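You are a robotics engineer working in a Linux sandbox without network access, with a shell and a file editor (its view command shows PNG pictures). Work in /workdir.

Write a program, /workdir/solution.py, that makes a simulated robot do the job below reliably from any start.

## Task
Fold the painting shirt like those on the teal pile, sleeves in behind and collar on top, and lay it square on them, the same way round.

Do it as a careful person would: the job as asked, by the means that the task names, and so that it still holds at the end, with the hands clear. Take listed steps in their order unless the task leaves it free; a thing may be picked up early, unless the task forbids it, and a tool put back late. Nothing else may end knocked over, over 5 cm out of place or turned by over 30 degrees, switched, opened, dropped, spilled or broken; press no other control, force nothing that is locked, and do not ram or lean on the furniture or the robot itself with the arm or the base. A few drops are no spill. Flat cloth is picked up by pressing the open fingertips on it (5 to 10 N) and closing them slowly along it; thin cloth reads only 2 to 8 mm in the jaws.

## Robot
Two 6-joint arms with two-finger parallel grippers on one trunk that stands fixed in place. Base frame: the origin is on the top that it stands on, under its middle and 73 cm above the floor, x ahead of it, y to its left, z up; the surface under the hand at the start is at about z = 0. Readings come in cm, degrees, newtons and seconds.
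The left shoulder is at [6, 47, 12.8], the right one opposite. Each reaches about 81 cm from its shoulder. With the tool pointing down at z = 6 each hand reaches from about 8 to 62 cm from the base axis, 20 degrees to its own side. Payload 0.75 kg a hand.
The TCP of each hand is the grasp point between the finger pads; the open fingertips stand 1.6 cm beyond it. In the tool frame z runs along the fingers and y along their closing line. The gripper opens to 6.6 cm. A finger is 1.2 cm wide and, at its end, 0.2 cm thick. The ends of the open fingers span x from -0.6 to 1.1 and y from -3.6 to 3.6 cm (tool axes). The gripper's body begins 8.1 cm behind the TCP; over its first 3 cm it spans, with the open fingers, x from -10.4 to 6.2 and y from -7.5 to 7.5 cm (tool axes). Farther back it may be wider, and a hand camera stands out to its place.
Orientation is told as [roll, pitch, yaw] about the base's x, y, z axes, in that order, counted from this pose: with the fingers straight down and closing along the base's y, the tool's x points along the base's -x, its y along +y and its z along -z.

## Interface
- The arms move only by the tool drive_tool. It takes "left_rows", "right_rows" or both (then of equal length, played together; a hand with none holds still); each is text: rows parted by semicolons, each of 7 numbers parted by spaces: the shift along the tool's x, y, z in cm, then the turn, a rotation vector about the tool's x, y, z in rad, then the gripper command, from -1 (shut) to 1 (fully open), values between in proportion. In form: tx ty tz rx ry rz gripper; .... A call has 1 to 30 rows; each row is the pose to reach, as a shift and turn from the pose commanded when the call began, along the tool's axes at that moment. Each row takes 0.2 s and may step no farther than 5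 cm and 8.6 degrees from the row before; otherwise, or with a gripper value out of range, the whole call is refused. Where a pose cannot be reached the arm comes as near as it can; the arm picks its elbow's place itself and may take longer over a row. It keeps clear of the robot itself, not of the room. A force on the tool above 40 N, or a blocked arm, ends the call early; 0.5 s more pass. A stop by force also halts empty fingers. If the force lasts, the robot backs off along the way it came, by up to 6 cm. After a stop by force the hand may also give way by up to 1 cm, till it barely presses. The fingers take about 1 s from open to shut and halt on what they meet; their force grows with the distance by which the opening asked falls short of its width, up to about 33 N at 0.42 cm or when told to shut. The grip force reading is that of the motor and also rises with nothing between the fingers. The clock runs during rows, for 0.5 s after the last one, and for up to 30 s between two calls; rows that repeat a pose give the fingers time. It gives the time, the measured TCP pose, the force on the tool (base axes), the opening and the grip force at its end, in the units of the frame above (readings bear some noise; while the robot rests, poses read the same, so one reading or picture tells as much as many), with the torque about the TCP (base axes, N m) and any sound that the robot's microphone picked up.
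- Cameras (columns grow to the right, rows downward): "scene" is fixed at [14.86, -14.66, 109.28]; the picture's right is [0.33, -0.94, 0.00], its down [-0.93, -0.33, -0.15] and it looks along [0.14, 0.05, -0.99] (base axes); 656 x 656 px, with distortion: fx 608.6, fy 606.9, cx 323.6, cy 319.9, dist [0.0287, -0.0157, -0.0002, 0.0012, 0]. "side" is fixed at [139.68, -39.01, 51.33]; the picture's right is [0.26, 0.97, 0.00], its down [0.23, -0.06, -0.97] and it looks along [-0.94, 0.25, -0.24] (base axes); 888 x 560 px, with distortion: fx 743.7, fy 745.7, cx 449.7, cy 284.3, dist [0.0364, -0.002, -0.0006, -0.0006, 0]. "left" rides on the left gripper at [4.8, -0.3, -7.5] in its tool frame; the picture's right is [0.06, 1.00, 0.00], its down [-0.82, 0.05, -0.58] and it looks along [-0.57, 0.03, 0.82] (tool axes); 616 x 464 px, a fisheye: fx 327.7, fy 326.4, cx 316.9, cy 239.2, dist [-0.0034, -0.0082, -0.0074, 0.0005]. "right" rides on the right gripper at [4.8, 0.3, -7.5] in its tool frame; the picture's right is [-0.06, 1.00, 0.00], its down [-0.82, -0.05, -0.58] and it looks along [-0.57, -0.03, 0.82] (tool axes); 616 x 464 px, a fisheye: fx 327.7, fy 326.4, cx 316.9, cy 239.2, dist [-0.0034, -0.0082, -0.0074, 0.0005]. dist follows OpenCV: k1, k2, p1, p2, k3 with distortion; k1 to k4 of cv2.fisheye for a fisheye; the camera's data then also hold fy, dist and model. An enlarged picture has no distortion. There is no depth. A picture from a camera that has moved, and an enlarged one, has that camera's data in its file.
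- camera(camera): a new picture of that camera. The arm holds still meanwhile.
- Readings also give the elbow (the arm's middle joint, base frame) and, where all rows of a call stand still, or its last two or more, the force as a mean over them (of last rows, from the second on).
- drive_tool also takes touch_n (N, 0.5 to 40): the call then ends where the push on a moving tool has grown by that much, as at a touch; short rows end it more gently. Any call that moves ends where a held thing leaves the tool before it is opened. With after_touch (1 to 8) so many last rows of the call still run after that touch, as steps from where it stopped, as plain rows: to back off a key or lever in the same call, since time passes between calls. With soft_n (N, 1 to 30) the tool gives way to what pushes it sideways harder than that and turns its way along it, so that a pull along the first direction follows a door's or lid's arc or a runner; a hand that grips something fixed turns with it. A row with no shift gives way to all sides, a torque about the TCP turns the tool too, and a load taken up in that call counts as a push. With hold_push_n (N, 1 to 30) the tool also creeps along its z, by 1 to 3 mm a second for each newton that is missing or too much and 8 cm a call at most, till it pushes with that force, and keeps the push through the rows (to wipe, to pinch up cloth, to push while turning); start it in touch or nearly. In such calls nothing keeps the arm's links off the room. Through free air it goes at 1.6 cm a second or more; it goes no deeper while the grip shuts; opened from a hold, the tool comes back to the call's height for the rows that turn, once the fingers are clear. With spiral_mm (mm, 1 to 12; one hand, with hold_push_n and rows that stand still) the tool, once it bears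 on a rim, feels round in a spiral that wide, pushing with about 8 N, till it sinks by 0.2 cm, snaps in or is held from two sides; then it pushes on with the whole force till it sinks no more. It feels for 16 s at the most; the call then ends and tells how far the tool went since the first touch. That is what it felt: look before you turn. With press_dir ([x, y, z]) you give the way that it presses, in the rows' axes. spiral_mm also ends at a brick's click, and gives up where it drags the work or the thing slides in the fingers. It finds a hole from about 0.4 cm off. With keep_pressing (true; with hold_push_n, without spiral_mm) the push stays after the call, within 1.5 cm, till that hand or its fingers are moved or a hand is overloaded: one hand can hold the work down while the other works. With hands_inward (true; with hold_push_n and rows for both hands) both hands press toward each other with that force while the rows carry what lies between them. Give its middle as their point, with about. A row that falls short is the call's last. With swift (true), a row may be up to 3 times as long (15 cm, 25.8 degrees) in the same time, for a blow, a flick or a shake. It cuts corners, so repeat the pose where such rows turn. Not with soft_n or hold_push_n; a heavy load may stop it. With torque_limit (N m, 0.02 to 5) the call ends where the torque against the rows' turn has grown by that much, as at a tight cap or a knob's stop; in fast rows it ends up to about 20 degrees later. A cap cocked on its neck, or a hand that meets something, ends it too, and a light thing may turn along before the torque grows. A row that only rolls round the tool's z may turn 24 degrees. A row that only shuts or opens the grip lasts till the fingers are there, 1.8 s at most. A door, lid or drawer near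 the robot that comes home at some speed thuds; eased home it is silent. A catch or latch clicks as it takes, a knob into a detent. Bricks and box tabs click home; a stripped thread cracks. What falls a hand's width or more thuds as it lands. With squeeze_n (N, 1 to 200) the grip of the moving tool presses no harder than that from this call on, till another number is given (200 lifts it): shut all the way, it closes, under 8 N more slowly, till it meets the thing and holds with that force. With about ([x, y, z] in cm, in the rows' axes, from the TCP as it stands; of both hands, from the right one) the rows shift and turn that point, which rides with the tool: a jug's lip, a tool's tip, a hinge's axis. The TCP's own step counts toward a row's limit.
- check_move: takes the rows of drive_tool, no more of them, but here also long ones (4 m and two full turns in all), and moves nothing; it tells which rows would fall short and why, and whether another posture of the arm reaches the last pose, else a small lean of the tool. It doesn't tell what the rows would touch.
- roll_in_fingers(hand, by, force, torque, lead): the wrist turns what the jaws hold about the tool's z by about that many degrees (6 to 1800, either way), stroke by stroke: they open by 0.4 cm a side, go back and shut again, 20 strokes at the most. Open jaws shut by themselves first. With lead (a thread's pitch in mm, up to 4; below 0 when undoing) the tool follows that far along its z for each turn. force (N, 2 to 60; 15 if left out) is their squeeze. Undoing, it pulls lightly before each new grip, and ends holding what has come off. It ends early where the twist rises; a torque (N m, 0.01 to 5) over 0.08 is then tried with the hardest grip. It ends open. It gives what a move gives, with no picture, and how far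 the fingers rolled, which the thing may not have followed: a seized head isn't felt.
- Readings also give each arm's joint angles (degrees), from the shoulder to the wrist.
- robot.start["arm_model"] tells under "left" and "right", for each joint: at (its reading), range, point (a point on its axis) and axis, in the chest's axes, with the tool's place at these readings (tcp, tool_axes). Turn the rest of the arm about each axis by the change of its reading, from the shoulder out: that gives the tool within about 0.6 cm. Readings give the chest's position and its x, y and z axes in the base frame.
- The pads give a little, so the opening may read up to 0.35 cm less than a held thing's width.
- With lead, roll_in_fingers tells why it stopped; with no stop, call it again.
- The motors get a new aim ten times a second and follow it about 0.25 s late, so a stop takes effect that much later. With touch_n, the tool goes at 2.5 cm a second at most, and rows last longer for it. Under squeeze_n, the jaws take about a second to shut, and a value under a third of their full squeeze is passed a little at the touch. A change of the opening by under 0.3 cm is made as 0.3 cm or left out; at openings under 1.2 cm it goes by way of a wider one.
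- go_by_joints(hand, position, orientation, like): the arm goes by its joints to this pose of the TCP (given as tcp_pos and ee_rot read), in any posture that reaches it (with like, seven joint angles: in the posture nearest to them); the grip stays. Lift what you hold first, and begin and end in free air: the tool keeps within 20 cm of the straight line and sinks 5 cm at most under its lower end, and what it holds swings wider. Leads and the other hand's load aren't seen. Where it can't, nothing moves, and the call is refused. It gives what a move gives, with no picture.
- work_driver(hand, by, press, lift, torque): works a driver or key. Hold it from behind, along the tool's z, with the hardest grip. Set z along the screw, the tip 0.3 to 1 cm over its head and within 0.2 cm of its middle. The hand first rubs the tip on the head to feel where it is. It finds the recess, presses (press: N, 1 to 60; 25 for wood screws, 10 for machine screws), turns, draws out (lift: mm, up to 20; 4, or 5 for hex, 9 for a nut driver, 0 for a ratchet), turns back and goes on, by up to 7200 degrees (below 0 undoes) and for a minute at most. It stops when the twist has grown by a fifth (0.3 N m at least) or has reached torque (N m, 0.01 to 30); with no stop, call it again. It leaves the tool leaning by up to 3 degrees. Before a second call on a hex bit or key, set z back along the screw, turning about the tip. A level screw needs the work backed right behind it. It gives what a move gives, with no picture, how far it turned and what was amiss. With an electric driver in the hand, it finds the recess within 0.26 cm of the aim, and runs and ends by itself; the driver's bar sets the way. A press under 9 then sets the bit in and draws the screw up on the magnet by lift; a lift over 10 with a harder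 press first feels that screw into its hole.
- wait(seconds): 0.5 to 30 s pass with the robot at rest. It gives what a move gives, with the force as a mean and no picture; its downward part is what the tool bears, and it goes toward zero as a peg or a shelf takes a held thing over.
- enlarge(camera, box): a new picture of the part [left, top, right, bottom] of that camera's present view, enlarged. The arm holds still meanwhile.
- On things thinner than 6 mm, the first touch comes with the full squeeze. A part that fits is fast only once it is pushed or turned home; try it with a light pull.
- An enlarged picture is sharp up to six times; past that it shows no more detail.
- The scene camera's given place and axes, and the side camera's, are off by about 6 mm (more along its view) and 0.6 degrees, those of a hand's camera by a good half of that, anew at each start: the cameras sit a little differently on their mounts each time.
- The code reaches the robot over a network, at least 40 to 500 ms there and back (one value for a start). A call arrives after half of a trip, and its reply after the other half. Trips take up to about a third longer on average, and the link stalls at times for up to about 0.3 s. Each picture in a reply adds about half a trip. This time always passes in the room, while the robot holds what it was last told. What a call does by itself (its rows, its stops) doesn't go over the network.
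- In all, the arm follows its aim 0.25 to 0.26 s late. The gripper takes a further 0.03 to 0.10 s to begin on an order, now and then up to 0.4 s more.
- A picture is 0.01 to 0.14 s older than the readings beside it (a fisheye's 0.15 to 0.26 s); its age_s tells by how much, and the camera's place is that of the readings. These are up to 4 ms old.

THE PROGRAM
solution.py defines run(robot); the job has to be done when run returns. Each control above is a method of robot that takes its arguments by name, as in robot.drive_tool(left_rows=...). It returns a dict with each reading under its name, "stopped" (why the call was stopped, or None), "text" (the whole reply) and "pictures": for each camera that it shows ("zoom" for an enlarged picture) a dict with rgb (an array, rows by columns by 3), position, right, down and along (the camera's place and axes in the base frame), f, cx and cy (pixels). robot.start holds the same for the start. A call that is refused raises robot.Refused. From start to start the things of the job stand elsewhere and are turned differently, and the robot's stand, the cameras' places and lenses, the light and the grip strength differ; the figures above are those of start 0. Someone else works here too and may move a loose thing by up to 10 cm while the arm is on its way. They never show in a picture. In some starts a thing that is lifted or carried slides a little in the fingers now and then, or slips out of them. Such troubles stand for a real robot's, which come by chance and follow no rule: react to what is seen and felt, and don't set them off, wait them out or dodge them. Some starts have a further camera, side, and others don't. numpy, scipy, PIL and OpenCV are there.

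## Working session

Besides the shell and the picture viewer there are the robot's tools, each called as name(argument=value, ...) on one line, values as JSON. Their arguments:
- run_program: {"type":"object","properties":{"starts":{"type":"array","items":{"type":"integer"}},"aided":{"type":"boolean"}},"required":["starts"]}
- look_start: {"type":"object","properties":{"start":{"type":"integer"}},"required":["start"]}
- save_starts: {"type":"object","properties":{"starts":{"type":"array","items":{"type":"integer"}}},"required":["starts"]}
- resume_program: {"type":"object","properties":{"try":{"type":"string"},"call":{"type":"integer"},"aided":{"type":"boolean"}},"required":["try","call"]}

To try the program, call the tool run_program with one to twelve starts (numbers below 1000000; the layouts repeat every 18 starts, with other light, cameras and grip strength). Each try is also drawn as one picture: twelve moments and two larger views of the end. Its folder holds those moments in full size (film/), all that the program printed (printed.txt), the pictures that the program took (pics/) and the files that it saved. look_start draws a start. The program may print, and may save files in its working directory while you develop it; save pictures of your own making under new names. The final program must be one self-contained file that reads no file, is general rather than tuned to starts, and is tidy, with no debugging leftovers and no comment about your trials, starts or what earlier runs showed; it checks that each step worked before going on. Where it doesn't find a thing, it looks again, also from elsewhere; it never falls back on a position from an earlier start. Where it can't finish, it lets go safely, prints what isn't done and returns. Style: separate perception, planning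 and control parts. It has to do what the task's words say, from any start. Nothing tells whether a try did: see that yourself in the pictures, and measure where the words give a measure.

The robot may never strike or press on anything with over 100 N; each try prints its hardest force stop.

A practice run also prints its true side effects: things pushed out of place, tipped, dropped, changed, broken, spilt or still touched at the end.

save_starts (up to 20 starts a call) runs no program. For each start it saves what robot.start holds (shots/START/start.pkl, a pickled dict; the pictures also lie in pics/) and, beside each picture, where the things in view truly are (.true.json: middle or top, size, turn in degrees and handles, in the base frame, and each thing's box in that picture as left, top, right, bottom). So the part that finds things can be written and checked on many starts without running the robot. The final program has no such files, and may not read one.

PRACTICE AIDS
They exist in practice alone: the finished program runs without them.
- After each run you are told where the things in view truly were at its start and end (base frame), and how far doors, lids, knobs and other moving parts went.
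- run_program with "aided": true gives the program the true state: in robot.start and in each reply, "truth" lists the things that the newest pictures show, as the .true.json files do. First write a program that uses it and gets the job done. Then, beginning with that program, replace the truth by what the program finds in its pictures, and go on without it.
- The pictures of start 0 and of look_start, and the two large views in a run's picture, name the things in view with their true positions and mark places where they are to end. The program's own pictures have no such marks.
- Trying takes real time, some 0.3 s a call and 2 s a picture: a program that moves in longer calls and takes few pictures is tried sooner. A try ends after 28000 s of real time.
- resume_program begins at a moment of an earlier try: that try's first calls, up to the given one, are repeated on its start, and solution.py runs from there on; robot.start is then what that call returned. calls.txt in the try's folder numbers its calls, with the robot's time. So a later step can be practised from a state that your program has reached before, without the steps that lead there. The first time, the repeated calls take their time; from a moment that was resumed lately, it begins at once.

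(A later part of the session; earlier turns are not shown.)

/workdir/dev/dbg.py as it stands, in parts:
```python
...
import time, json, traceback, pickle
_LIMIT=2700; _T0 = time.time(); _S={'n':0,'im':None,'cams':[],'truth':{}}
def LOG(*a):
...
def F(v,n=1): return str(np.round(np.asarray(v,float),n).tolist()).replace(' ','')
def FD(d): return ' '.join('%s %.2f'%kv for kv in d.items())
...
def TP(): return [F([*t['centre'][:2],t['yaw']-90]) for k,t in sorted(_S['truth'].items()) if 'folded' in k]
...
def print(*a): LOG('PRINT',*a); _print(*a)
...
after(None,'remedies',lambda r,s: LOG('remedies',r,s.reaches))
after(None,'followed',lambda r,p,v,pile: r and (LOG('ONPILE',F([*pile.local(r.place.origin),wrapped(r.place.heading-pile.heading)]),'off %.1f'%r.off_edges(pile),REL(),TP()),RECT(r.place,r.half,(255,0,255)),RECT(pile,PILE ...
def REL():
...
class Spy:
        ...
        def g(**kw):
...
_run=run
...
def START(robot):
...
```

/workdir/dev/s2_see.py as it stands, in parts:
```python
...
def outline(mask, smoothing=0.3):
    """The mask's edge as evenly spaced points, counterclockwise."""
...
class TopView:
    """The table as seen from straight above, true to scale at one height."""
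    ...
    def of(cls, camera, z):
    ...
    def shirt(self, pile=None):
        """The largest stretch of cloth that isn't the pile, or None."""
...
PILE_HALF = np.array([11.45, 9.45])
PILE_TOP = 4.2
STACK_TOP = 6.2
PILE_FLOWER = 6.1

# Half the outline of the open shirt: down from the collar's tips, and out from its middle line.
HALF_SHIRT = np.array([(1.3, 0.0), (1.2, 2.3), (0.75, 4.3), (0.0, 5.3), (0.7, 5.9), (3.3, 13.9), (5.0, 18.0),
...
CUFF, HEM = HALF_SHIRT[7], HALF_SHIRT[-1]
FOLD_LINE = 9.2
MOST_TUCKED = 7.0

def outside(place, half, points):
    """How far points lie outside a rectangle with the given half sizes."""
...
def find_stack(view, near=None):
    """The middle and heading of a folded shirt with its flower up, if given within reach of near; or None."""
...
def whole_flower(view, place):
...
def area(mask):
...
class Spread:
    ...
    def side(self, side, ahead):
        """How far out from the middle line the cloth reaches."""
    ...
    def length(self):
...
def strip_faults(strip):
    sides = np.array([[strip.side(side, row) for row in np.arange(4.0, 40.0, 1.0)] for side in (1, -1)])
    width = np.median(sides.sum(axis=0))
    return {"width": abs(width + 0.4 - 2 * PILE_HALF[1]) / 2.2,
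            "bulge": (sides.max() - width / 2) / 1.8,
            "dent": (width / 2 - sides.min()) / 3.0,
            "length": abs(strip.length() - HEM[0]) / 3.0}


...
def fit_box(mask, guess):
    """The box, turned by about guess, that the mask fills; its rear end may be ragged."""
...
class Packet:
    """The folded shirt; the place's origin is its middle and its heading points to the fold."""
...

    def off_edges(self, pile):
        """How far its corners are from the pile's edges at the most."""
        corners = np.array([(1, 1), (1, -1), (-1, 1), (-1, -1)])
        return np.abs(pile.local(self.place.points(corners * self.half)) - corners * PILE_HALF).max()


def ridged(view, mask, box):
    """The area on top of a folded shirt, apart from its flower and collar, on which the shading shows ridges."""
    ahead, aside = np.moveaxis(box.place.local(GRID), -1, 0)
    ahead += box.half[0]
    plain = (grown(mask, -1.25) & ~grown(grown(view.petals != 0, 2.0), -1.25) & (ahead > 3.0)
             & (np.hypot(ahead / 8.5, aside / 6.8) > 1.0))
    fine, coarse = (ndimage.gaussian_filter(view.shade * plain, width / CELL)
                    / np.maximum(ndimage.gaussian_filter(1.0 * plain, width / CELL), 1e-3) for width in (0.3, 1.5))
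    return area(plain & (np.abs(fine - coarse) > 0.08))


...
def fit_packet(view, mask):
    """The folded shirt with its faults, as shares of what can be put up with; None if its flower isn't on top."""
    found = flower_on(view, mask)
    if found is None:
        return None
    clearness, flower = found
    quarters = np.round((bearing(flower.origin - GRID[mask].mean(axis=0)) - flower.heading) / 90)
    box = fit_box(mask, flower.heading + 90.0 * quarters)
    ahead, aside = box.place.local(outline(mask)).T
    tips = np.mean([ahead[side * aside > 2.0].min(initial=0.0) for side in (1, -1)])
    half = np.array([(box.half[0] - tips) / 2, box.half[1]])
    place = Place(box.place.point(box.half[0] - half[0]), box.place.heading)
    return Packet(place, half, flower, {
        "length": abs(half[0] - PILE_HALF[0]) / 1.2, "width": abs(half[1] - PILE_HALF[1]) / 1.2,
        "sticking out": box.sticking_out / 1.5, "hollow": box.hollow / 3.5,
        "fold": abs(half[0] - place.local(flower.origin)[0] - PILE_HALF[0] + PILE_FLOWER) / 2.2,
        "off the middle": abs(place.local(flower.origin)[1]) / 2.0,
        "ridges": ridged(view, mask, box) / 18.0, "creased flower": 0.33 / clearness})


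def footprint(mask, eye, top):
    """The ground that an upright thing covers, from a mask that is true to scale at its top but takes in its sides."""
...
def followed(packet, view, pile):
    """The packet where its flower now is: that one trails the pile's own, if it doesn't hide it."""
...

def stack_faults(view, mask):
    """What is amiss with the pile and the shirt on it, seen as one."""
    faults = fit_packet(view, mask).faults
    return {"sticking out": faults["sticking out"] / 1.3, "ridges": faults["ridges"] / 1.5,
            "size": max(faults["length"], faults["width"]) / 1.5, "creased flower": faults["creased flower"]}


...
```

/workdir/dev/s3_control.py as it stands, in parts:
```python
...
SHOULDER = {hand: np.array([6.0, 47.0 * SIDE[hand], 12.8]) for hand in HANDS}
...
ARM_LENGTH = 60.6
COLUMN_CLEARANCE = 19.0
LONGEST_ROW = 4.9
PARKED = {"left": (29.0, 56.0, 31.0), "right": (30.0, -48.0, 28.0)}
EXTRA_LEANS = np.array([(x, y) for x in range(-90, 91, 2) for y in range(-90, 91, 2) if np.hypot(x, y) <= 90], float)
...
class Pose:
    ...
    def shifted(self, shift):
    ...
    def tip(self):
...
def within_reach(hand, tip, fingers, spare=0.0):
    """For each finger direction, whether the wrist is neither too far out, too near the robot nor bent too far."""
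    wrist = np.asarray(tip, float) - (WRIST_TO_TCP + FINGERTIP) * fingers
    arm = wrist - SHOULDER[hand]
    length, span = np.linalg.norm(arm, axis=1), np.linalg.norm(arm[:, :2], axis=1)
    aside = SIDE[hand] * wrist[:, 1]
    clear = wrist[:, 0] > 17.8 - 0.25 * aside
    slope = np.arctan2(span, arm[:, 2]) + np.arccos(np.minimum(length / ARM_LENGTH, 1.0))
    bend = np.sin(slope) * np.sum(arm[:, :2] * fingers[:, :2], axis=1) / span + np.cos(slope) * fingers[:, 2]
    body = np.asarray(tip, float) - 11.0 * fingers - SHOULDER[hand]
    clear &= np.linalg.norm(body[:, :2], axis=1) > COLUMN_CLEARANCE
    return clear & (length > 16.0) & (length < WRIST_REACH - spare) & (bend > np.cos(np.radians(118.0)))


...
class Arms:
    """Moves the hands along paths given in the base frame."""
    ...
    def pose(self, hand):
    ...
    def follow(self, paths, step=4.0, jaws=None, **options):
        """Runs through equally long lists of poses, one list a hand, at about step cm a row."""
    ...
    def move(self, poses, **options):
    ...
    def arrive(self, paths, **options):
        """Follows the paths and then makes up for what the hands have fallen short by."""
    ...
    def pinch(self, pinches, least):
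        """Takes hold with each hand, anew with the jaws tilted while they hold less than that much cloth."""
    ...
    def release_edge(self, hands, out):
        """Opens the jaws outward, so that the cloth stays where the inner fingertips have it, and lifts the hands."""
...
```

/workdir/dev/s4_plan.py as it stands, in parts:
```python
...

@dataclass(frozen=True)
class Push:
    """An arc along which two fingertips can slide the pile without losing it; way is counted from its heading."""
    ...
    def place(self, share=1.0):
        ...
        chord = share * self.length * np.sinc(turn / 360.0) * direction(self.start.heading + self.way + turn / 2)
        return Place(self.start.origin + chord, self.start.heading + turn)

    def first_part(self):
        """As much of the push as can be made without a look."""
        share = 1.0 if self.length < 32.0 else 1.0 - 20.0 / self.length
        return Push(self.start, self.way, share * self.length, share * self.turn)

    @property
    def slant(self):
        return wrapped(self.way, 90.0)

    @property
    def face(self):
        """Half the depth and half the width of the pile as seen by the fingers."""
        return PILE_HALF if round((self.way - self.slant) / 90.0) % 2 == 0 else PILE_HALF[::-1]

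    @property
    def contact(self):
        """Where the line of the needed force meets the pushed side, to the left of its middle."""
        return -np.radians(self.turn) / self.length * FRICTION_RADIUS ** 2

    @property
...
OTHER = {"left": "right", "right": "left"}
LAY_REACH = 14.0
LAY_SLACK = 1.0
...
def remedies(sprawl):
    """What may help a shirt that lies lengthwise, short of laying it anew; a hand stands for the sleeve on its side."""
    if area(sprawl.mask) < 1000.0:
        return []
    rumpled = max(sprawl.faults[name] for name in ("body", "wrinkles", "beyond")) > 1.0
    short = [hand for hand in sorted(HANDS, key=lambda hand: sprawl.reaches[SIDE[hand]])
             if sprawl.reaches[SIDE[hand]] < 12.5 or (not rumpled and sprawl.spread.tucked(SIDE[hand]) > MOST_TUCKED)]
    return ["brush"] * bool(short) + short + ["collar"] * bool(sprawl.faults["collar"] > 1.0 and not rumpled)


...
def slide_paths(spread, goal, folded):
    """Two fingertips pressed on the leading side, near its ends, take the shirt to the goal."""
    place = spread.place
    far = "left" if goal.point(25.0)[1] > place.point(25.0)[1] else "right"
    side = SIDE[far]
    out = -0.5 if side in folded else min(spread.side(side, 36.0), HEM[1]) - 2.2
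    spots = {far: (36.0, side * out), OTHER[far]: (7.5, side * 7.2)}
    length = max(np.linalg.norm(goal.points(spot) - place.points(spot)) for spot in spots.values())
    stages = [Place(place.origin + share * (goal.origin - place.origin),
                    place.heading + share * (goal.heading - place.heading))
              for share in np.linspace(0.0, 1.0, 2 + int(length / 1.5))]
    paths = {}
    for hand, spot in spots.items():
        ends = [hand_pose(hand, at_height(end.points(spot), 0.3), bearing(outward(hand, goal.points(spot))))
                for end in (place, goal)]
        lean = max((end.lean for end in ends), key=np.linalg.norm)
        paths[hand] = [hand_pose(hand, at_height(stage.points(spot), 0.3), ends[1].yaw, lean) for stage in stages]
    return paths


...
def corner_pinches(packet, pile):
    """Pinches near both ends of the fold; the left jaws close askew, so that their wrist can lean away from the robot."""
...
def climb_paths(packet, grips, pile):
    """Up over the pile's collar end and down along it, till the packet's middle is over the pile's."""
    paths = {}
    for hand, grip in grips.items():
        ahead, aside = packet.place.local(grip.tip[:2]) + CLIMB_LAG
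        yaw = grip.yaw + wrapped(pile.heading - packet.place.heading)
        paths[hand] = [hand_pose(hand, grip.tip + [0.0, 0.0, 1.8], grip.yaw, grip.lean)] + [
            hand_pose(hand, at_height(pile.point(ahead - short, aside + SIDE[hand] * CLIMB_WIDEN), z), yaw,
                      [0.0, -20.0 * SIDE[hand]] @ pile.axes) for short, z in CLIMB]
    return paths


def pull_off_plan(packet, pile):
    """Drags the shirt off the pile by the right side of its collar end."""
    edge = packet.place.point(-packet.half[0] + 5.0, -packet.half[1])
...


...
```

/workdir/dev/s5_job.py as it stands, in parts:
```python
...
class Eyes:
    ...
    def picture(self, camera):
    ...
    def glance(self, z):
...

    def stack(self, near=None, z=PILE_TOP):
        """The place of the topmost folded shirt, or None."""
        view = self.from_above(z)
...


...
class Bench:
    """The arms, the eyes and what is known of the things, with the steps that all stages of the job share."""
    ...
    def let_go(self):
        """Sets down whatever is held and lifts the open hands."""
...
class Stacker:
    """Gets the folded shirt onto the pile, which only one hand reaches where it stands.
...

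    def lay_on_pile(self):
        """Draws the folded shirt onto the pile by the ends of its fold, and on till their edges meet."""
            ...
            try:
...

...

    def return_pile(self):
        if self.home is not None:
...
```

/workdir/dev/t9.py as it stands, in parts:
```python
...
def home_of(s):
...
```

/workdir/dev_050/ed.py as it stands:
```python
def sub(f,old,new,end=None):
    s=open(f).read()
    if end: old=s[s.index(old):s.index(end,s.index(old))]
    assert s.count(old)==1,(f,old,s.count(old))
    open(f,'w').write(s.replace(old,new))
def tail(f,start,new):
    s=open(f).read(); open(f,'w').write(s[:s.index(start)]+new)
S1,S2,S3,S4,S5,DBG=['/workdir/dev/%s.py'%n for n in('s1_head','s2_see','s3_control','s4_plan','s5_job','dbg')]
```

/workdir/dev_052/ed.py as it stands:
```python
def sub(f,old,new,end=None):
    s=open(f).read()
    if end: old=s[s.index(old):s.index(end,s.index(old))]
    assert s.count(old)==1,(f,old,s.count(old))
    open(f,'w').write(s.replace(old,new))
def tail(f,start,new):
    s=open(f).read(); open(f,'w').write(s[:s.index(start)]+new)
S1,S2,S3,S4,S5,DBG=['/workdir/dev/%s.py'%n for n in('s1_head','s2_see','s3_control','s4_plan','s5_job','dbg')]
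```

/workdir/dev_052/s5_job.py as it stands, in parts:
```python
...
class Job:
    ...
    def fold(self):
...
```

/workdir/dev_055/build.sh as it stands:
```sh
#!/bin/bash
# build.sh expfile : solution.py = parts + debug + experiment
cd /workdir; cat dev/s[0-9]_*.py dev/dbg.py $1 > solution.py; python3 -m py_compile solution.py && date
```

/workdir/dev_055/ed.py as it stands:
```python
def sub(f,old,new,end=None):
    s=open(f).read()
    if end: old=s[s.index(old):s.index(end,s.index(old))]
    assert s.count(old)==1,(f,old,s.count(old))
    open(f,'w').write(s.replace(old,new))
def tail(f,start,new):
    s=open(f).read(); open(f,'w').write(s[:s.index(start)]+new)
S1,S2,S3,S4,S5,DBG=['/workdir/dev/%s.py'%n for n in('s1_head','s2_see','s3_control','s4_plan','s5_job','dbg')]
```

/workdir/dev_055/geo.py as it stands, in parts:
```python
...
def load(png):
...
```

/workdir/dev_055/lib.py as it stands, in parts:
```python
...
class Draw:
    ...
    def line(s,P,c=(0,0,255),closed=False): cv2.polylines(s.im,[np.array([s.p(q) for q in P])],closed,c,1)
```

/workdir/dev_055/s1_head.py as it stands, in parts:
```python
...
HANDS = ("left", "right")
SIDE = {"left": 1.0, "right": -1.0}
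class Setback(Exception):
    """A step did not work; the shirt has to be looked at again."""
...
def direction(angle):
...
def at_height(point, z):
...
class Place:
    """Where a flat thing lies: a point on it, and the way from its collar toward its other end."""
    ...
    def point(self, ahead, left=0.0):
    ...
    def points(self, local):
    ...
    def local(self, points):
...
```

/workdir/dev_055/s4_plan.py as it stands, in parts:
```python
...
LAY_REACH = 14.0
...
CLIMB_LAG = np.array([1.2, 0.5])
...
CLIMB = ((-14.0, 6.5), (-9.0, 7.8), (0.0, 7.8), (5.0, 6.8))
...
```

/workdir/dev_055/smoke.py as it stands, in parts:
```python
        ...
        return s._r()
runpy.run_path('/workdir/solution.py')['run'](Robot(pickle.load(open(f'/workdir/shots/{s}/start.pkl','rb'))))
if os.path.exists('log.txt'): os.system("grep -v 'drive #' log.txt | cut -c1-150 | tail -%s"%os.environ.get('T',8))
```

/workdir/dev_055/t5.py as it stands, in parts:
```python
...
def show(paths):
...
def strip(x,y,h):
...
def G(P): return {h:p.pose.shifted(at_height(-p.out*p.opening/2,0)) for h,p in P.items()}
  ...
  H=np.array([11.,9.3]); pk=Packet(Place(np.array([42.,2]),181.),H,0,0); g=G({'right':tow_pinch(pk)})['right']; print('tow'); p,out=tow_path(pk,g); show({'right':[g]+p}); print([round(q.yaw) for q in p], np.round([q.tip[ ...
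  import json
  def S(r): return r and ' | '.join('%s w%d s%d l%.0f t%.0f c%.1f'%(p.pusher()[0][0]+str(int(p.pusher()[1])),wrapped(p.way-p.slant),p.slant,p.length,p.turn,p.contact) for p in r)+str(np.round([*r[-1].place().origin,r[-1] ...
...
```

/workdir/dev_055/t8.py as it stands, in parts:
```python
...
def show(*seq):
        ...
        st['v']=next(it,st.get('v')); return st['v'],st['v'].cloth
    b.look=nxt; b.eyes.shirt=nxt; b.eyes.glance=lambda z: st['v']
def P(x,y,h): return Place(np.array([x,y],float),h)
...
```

```bash
cd /workdir/dev && cat > e3.py <<'E'
from ed import *
sub(S4,'''    paths = {}
    for hand, grip in grips.items():
        ahead, aside = packet.place.local(grip.tip[:2]) + CLIMB_LAG
''','''    to_go, paths = -pile.local(packet.place.origin)[0], {}
    for hand, grip in grips.items():
        ahead, aside = packet.place.local(grip.tip[:2]) + CLIMB_LAG
''')
sub(S4,'for short, z in CLIMB]','for short, z in CLIMB if short < max(to_go, 1.0)]')
sub(S4,'def pull_off_plan','''def lowered(pose, pile):
    """Where to let go of the fold when the way onto the pile is broken off."""
    drop = max(pose.tip[2] - CLIMB[-1][1], 0.0)
    return pose.shifted(at_height(0.4 * drop * direction(pile.heading), -drop))


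def pull_off_plan''')
sub(S4,'LAY_REACH = 14.0','LAY_REACH = 12.5')
sub(S4,'''if sprawl.reaches[SIDE[hand]] < 12.5 or''','''if sprawl.reaches[SIDE[hand]] < LAY_REACH or''')
sub(S4,'''return ["brush"] * bool(short) + short + ["collar"] * bool(sprawl.faults["collar"] > 1.0 and not rumpled)''',
       '''return short + ["brush"] * bool(short) + ["collar"] * bool(sprawl.faults["collar"] > 1.0 and not rumpled)''')
sub(S2,'MOST_TUCKED = 7.0','MOST_TUCKED = 9.5\nNEAREST_EDGE = 46.5')
sub(S2,'''"length": abs(strip.length() - HEM[0]) / 3.0}''','''"length": max(strip.length() - HEM[0], min(HEM[0], NEAREST_EDGE - strip.place.origin[0]) - strip.length()) / 3.0}''')
sub(S2,'    def off_edges(self, pile):','''    @property
    def margin(self):
        """How far its flower is from the fold."""
        return self.half[0] - self.place.local(self.flower.origin)[0]


''',end='def ridged')
sub(S2,'''        "fold": abs(half[0] - place.local(flower.origin)[0] - PILE_HALF[0] + PILE_FLOWER) / 2.2,
''','''        "fold": abs(half[0] - place.local(flower.origin)[0] - FLOWER_MARGIN) / 2.2,
''')
sub(S2,'PILE_FLOWER = 6.1\n','PILE_FLOWER = 6.1\nFLOWER_MARGIN = 6.2\n')
sub(S2,'ridged(view, mask, box) / 18.0','ridged(view, mask, box) / 27.0')
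sub(S2,'def stack_faults','''def stack_faults(view, mask, packet):
    """What is amiss with the pile and the packet on it, seen as one."""
    stack = fit_packet(view, mask)
    if stack is None:
        return {"no flower on top": np.inf}
    return {"short of the fold": (stack.margin - packet.margin) / 1.5, "sticking out": stack.faults["sticking out"] / 1.3,
            **{name: stack.faults[name] for name in ("length", "width", "ridges", "creased flower")}}


''',end='@dataclass\nclass Sprawl')
sub(S3,'''    body = np.asarray(tip, float) - 11.0 * fingers - SHOULDER[hand]
    clear &= np.linalg.norm(body[:, :2], axis=1) > COLUMN_CLEARANCE
''','''    body = (np.asarray(tip, float) - 11.0 * fingers)[:, :2]
    clear &= np.linalg.norm(body - SHOULDER[hand][:2], axis=1) > COLUMN_CLEARANCE
    clear &= np.linalg.norm(body, axis=1) > MAST_CLEARANCE
''')
sub(S3,'COLUMN_CLEARANCE = 19.0\n','COLUMN_CLEARANCE = 19.0\nMAST_CLEARANCE = 14.0\n')
sub(S5,'''    def stack(self, near=None, z=PILE_TOP):''','''    def whole_stack(self):
        """A view of the pile with the shirt on it, and the mask of the ground that they cover."""
        view, mask = self.shirt(None, STACK_TOP)
        return view, footprint(mask, np.asarray(self.robot.start["pictures"]["scene"]["position"]), STACK_TOP)

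    def stack(self, near=None, z=PILE_TOP):''')
sub(S5,'    def lay_on_pile(self):','''    def climb(self, paths):
        self.arms.arrive(paths, step=2.0)

    def draw_on(self, packet, mask):
        """Draws the folded shirt onto the pile by the ends of its fold; returns whether it went all the way."""
        pile = self.bench.pile
        try:
            grips = self.bench.pinch(corner_pinches(packet, pile), mask, 1.5, 0.25)
            self.climb(climb_paths(packet, grips, pile))
            self.arms.release_edge(HANDS, direction(pile.heading))
        except Setback as setback:
            print(f"Drawing anew: {setback}")
            if any(map(self.arms.holds, HANDS)):
                self.arms.move({hand: lowered(self.arms.aim[hand], pile) for hand in HANDS}, step=2.0)
            self.bench.let_go()
            return False
        return True

    def lay_on_pile(self):
        pile = self.bench.pile
        for _ in range(4):
            packet, mask = (self.on_pile, None) if self.on_pile else self.bench.packet()
            arrived = self.draw_on(packet, mask)
            view, mask = self.eyes.whole_stack()
            self.on_pile = followed(packet, view, pile)
            if self.on_pile is None:
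                self.on_pile = Packet(pile, PILE_HALF, None, {})
                raise Setback("the shirt has come apart on the pile")
            if outside(pile, PILE_HALF, self.on_pile.place.point(packet.half[0])) > 3.0 and not arrived:
                self.on_pile = None
            if arrived:
                self.bench.check(stack_faults(view, mask, packet), "the shirt doesn't lie neatly on the pile")
                return
        raise Setback("the shirt can't be drawn onto the pile")

    def whole_stack(self, near):
        return fit_box(self.eyes.whole_stack()[1], near.heading).place

''',end='    def return_pile')
sub(DBG,"'off %.1f'%r.off_edges(pile),","")
sub(DBG,"_LIMIT=2700","_LIMIT=3300")
E
python3 e3.py
cat > exp.py <<'E'
def experiment(robot):
    s=START(robot); g=globals()
    g['CLIMB']=[((22,7.5),(14,10.),(3.7,10.),(2.1,7.8),(0,5.5)),CLIMB,((22,10.),(14,15.),(8.4,15.),(5.9,12.5),(3.7,10.),(2.1,7.8),(0,5.5))][s%3]
    def check(self,faults,what):
        n=max(faults,key=faults.get); LOG('CHECK',what,FD(faults))
        if faults[n]>(1.0 if 'side' in what else 1.3 if 'on the pile' not in what else 3): raise Setback(f"{what} ({n})")
    Bench.check=check
    def climb(self,paths):
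        n=len(paths['left']); side='side' in self.eyes.robot.start['pictures']
        for a,b in ((0,3),(3,n-3),(n-3,n-1)):
            if b>a:
                self.arms.follow({h:p[a:b] for h,p in paths.items()},step=2.0); self.eyes.glance(PILE_TOP); LOG('CLIMB',b,F(self.arms.pose('left').tip),TP(),REL())
                if side: self.eyes.picture('side')
        for h in HANDS:
            c=self.eyes.picture(h); pickle.dump(dict(cam=c,pile=(self.bench.pile.origin,self.bench.pile.heading),tip=self.arms.pose(h).tip,offset=self.arms.offset[h],truth=TP()),open('climb_%s.pkl'%h,'wb'))
        self.arms.arrive({h:p[-1:] for h,p in paths.items()},step=1.2)
    Stacker.climb=climb
    LOG('VARIANT',s,CLIMB); _run(robot)
E
python3 - <<'E'
import re
s=open('/workdir/dev/t5.py').read(); s=s[:s.index("  import json")]+'''  for x,y,hd,d in ((15.3,-12.3,30,(40,3,27)),(15,-10,24,(42,2,20)),(16,-13,37,(38,6,36))):
        pk=Packet(Place(np.array([x,y],float),hd),H,0,0); dock=Place(np.array(d[:2],float),d[2]); print('climb')
        for lib.CLIMB in (CLIMB,((22,10.),(14,15.),(8.4,15.),(5.9,12.5),(3.7,10.),(2.1,7.8),(0,5.5))):
          P=corner_pinches(pk,dock); g=G(P); show({h:[P[h].pose,g[h]]+p for h,p in climb_paths(pk,g,dock).items()})
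        on=Packet(Place(dock.point(-2.5,1),dock.heading),H,0,0)
        h,p,path=pull_off_plan(on,dock); show({h:[p.pose]+path})
'''
open('/workdir/dev/t5.py','w').write(s)
E
python3 t5.py | tail -42 | cut -c1-190
```

```text
  gap [13.2, 17.6, 7.2, 3.0, 3.1]
   left mast 26.7 floor 7.3 yaw -90 165 [[44.0, 13.0, 46.0], [43.0, -6.0, 2.0]] lean [56, 48, 40, 15, 24]
   right mast 4.4 floor 9.1 yaw 90 -15 [[44.0, -13.0, 46.0], [19.0, 0.0, 2.0]] lean [56, 40, 48, 11, 3]
lay 15.5 {'left': array([-1.08398859, 13.92096869]), 'right': array([-1.08398859, 13.92096869])}
  gap [17.5, 6.8, 14.3, 13.6, 8.9, 6.8, 6.8, 6.8, 6.8, 6.8, 5.5, 6.1]
   left mast 9.6 floor 5.6 yaw -111 -90 [[10.0, 14.0, 0.0], [12.0, 14.0, 1.0]] lean [22, 0, 32, 56, 60, 85, 80, 80, 65, 35, 21, 18, 18, 6]
   right mast 6.8 floor 5.6 yaw 112 90 [[10.0, -14.0, 0.0], [12.0, -14.0, 1.0]] lean [22, 0, 32, 56, 60, 85, 80, 80, 65, 35, 21, 18, 18, 6]
trail
  gap [7.0, 7.0, 7.0, 7.0, 7.0, 7.0, 7.0]
   left mast 21.8 floor 8.1 yaw -55 -55 [[30.0, 12.0, 0.0], [39.0, 12.0, 0.0]] lean [0, 0, 0, 0, 0, 0, 0]
   right mast 20.4 floor 8.1 yaw 55 55 [[30.0, -12.0, 0.0], [39.0, -12.0, 0.0]] lean [0, 0, 0, 0, 0, 0, 0]
half
  gap [10.8, 5.4, 5.4, 5.5, 5.6, 5.8, 5.9, 6.1]
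   left mast 8.3 floor 3.6 yaw -114 -64 [[8.0, 10.0, 0.0], [45.0, 9.0, 2.0]] lean [35, 30, 30, 30, 30, 30, 30, 30]
   right mast 3.4 floor 2.8 yaw 116 66 [[8.0, -5.0, 0.0], [46.0, -4.0, 2.0]] lean [39, 30, 30, 30, 30, 30, 30, 30]
tow
   right mast 6.1 floor 7.1 yaw -89 132 [[34.0, 2.0, 0.0], [23.0, -8.0, 2.0]] lean [5, 2, 2, 0, 0, 0, 0, 0, 26, 23, 20, 19, 17, 13, 6, 0, 0, 0, 0, 0, 0, 0, 0, 0, 0, 0, 0]
[-89, -86, -80, -72, -63, -55, -46, -46, -36, -26, -16, -6, 3, 13, 23, 33, 43, 53, 63, 73, 83, 92, 102, 112, 122, 132] [[34.0, 2.0], [18.0, -3.0], [22.0, -8.0], [6.0, -30.0], [13.0, -32.0], 
climb
  gap [7.5, 8.2, 8.2, 6.7, 6.7, 7.4, 7.6, 7.8, 7.9]
   left mast 7.2 floor 5.0 yaw -78 -81 [[21.0, -1.0, 0.0], [44.0, 14.0, 6.0]] lean [26, 26, 26, 20, 20, 20, 20, 20, 20]
   right mast 23.0 floor 3.6 yaw -60 -63 [[28.0, -12.0, 0.0], [51.0, 1.0, 6.0]] lean [28, 28, 28, 20, 20, 28, 30, 32, 35]
  gap [7.5, 8.2, 8.2, 6.7, 6.7, 7.0, 7.4, 7.6, 7.8, 7.9]
   left mast 7.2 floor 5.0 yaw -78 -81 [[21.0, -1.0, 0.0], [44.0, 14.0, 6.0]] lean [26, 26, 26, 20, 20, 20, 20, 20, 20, 20]
   right mast 23.0 floor 3.6 yaw -60 -63 [[28.0, -12.0, 0.0], [51.0, 1.0, 6.0]] lean [28, 28, 28, 20, 20, 24, 28, 30, 32, 35]
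   right mast 19.5 floor 9.3 yaw 27 -19 [[36.0, -8.0, 4.0], [28.0, -32.0, 2.0]] lean [0, 0, 0, 0, 0]
climb
  gap [7.5, 8.0, 8.0, 6.1, 6.1, 7.0, 7.3, 7.5, 6.5]
   left mast 8.5 floor 5.0 yaw -78 -82 [[22.0, 0.0, 0.0], [48.0, 12.0, 6.0]] lean [26, 26, 26, 20, 20, 20, 20, 20, 20]
   right mast 22.1 floor 3.5 yaw -66 -70 [[28.0, -12.0, 0.0], [53.0, -1.0, 6.0]] lean [29, 29, 29, 20, 20, 27, 29, 31, 29]
  gap [7.5, 8.0, 8.0, 6.1, 6.1, 6.8, 7.0, 7.3, 7.5, 6.5]
   left mast 8.5 floor 5.0 yaw -78 -82 [[22.0, 0.0, 0.0], [48.0, 12.0, 6.0]] lean [26, 26, 26, 20, 20, 20, 20, 20, 20, 20]
   right mast 22.1 floor 3.5 yaw -66 -70 [[28.0, -12.0, 0.0], [53.0, -1.0, 6.0]] lean [29, 29, 29, 20, 20, 25, 27, 29, 31, 29]
   right mast 20.2 floor 9.3 yaw 20 -21 [[37.0, -8.0, 4.0], [28.0, -32.0, 1.0]] lean [0, 0, 0, 0, 0]
climb
  gap [8.0, 9.0, 9.0, 7.5, 7.5, 7.7, 8.1, 8.3, 8.3]
   left mast 6.5 floor 5.0 yaw -78 -79 [[21.0, -1.0, 0.0], [41.0, 18.0, 6.0]] lean [26, 26, 26, 20, 20, 20, 20, 20, 20]
   right mast 23.1 floor 3.2 yaw -53 -54 [[29.0, -12.0, 0.0], [49.0, 6.0, 6.0]] lean [30, 30, 30, 20, 20, 30, 34, 37, 40]
  gap [8.0, 9.0, 9.0, 7.5, 7.7, 7.8, 7.7, 8.1, 8.3, 8.3]
   left mast 6.5 floor 5.0 yaw -78 -79 [[21.0, -1.0, 0.0], [41.0, 18.0, 6.0]] lean [26, 26, 26, 20, 20, 20, 20, 20, 20, 20]
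   right mast 23.0 floor 3.2 yaw -53 -54 [[29.0, -12.0, 0.0], [49.0, 6.0, 6.0]] lean [30, 30, 30, 20, 22, 28, 30, 34, 37, 40]
   right mast 18.6 floor 9.3 yaw 36 -17 [[36.0, -5.0, 4.0], [28.0, -32.0, 1.0]] lean [0, 0, 0, 0, 0]
```

save_starts(starts=[18,19,20,21,22,23,24,25,26,27,28,29,30,31,32,33,34,35,36,37])

```text
shots/18: start.pkl, pics/000_scene.true.json, pics/000_right.true.json, pics/000_left.true.json, pics/000_side.true.json
shots/19: start.pkl, pics/000_scene.true.json, pics/000_right.true.json, pics/000_left.true.json, pics/000_side.true.json
shots/20: start.pkl, pics/000_scene.true.json, pics/000_right.true.json, pics/000_left.true.json, pics/000_side.true.json
shots/21: start.pkl, pics/000_scene.true.json, pics/000_right.true.json, pics/000_left.true.json, pics/000_side.true.json
shots/22: start.pkl, pics/000_scene.true.json, pics/000_right.true.json, pics/000_left.true.json, pics/000_side.true.json
shots/23: start.pkl, pics/000_scene.true.json, pics/000_right.true.json, pics/000_left.true.json, pics/000_side.true.json
shots/24: start.pkl, pics/000_scene.true.json, pics/000_right.true.json, pics/000_left.true.json, pics/000_side.true.json
shots/25: start.pkl, pics/000_scene.true.json, pics/000_right.true.json, pics/000_left.true.json, pics/000_side.true.json
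shots/26: start.pkl, pics/000_scene.true.json, pics/000_right.true.json, pics/000_left.true.json, pics/000_side.true.json
shots/27: start.pkl, pics/000_scene.true.json, pics/000_right.true.json, pics/000_left.true.json, pics/000_side.true.json
shots/28: start.pkl, pics/000_scene.true.json, pics/000_right.true.json, pics/000_left.true.json, pics/000_side.true.json
shots/29: start.pkl, pics/000_scene.true.json, pics/000_right.true.json, pics/000_left.true.json, pics/000_side.true.json
shots/30: start.pkl, pics/000_scene.true.json, pics/000_right.true.json, pics/000_left.true.json, pics/000_side.true.json
shots/31: start.pkl, pics/000_scene.true.json, pics/000_right.true.json, pics/000_left.true.json, pics/000_side.true.json
shots/32: start.pkl, pics/000_scene.true.json, pics/000_right.true.json, pics/000_left.true.json, pics/000_side.true.json
shots/33: start.pkl, pics/000_scene.true.json, pics/000_right.true.json, pics/000_left.true.json, pics/000_side.true.json
shots/34: start.pkl, pics/000_scene.true.json, pics/000_right.true.json, pics/000_left.true.json, pics/000_side.true.json
shots/35: start.pkl, pics/000_scene.true.json, pics/000_right.true.json, pics/000_left.true.json, pics/000_side.true.json
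shots/36: start.pkl, pics/000_scene.true.json, pics/000_right.true.json, pics/000_left.true.json, pics/000_side.true.json
shots/37: start.pkl, pics/000_scene.true.json, pics/000_right.true.json, pics/000_left.true.json, pics/000_side.true.json
```

```bash
cd /workdir/dev && cat > t11.py <<'E'
from lib import *
from t9 import home_of
ims=[]; FP={}
for s in range(int(sys.argv[1]),int(sys.argv[2])):
    st=pickle.load(open(f'/workdir/shots/{s}/start.pkl','rb')); cam=st['pictures']['scene']; FP[s]=np.round(cam['position'],2).tolist()
    v=TopView.of(cam,PILE_TOP); p=find_stack(v); h=home_of(s); m=TopView.of(cam,0.5).shirt(h)
    print(s,FP[s],cam['rgb'].shape[:2],'side' in st['pictures'],'home',np.round([*h.origin,h.heading]),p and np.round([*h.local(p.origin),p.heading-h.heading],1),p and whole_flower(v,p),m is not None and round(area(m)))
    D=Draw(picture(cam,0.5),box=(-2,62,-40,70),k=0.7)
    if m is not None: D.line(outline(m),(255,0,0),True)
    if p: D.line(p.points(PILE_HALF*[[1,1],[1,-1],[-1,-1],[-1,1]]),(0,0,255),True)
    cv2.putText(D.im,str(s),(3,14),0,0.5,(255,255,255),2); ims.append(D.im)
while len(ims)%5: ims.append(0*ims[0])
cv2.imwrite('m1.png',np.vstack([np.hstack(ims[i:i+5]) for i in range(0,len(ims),5)]))
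s=open('dbg.py').read(); import re
m=re.search(r'_FP=(\{.*\})',s); d=eval(m[1]); d.update(FP); open('dbg.py','w').write(s.replace(m[1],repr(d)))
E
python3 t11.py 18 38
```

```text
18 [-6.52, -11.62, 109.51] (656, 656) True home [34. 48. 14.] [ 2.3 -0.7  1.3] True 318
19 [5.85, 1.25, 111.35] (656, 656) True home [31. 48. -8.] [0.2 0.  0.7] True 296
20 [-6.79, 11.32, 109.6] (656, 656) True home [ 31.  43. -12.] [ 1.1 -0.1  0.5] True 292
21 [12.23, -2.82, 108.97] (656, 656) True home [39. 35. -6.] [-0.9 -1.5  1.2] True 272
22 [-3.24, 24.18, 90.94] (656, 656) True home [31. 38. -2.] [1.3 0.8 1.5] True 296
23 [-9.41, -8.35, 102.65] (656, 656) True home [ 28.  35. -10.] [-0.8 -0.9  0.6] True 308
24 [-1.09, 4.05, 108.2] (656, 656) True home [41. 52.  9.] [ 0.4  0.4 -0.1] False 298
25 [10.16, -11.18, 109.63] (656, 656) True home [32. 36. -8.] None None 301
26 [-13.09, 15.18, 106.98] (656, 656) True home [38. 41.  4.] [-1.1  0.2  1.3] True 297
27 [-0.36, 12.17, 104.15] (656, 656) True home [ 39.  51. -24.] [-0.1  1.2  3.1] False 306
28 [11.0, 1.35, 116.41] (656, 656) True home [32. 46.  2.] [ 0.7 -0.9  1. ] True 284
29 [2.25, 9.89, 87.77] (656, 656) True home [32. 39. 20.] [-0.3 -0.2  0.7] True 293
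30 [-12.63, 5.23, 141.08] (656, 656) True home [ 34.  43. -25.] [-0.9 -1.3  2. ] False 295
31 [1.98, 4.24, 103.42] (656, 656) True home [30. 40. -8.] [-2.3 -0.6  0.7] False 294
32 [4.19, 2.8, 107.59] (656, 656) True home [35. 39. 14.] [-2.  -0.6  1.3] False 294
33 [-10.32, -9.83, 101.18] (656, 656) True home [ 34.  38. -22.] [-1.5 -0.8  1. ] True 305
34 [6.39, 25.15, 106.98] (656, 656) True home [31. 41.  4.] [-0.3  1.  -0.1] False 290
35 [-7.84, -8.87, 115.68] (656, 656) True home [36. 46. -1.] [-1.3 -2.   1.4] False 303
36 [6.52, -0.04, 107.82] (656, 656) True home [34. 48. 14.] [-0.4 -0.2  1.3] False 307
37 [-0.8, -4.09, 104.1] (656, 656) True home [31. 48. -8.] [-0.4 -1.2 -0.3] False 299
```

View /workdir/dev/m1.png

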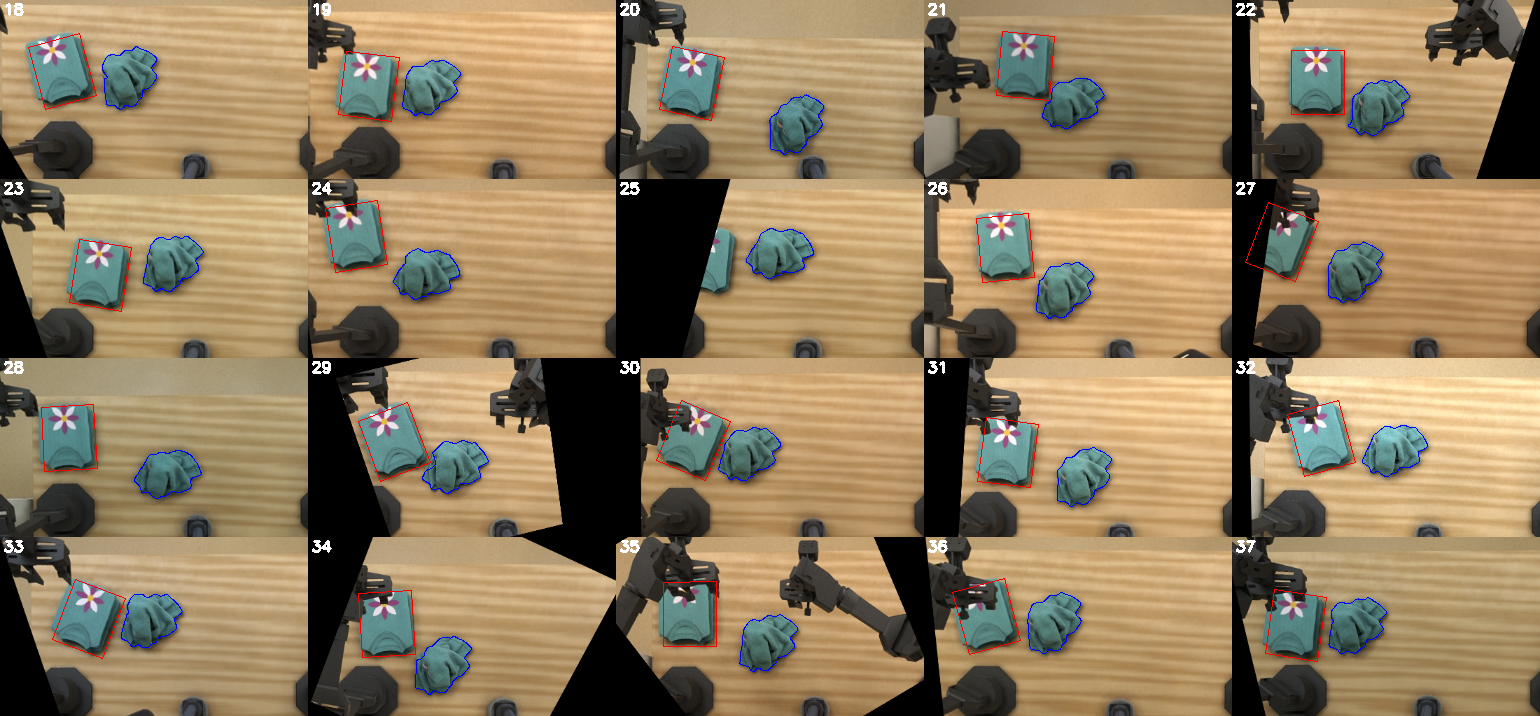

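```bash
cd /workdir
dev/build.sh dev/exp.py && N=150 python3 dev/smoke.py; sed -i 's/b.look=nxt;/b.look=nxt; b.eyes.whole_stack=nxt;/' dev/t8.py; python3 dev/t8.py
```

```text
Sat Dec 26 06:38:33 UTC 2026
           ~~~~^^
  File "/workdir/dev/smoke.py", line 12, in _r
    if s.n>int(os.environ.get('N',45)): raise KeyboardInterrupt
                                        ^^^^^^^^^^^^^^^^^^^^^^^
KeyboardInterrupt

PRINT EXC KeyboardInterrupt()
END #181 real 3
EXC KeyboardInterrupt()
spread Place(origin=array([5.93205337, 0.01247734]), heading=np.float64(-0.014017618239421381))
repos None
turn None
lay None
smooth True
smooth True
smooth True
smooth False
seek None
seek None
seek None
repos None
side Place(origin=array([ 5.67540482, -8.91333686]), heading=np.float64(-0.13922534686196286))
side Place(origin=array([5.8, 0. ]), heading=4.0)
half None
towed
dock None
Place(origin=array([38.88289188,  2.74562904]), heading=np.float64(28.02965027086919))
climb None
undo SETBACK there is no way to slide the pile
Place(origin=array([38.88289188,  2.74562904]), heading=np.float64(28.02965027086919)) Place(origin=array([32.1706184, 36.9199842]), heading=np.float64(-1.082262765713125))
```

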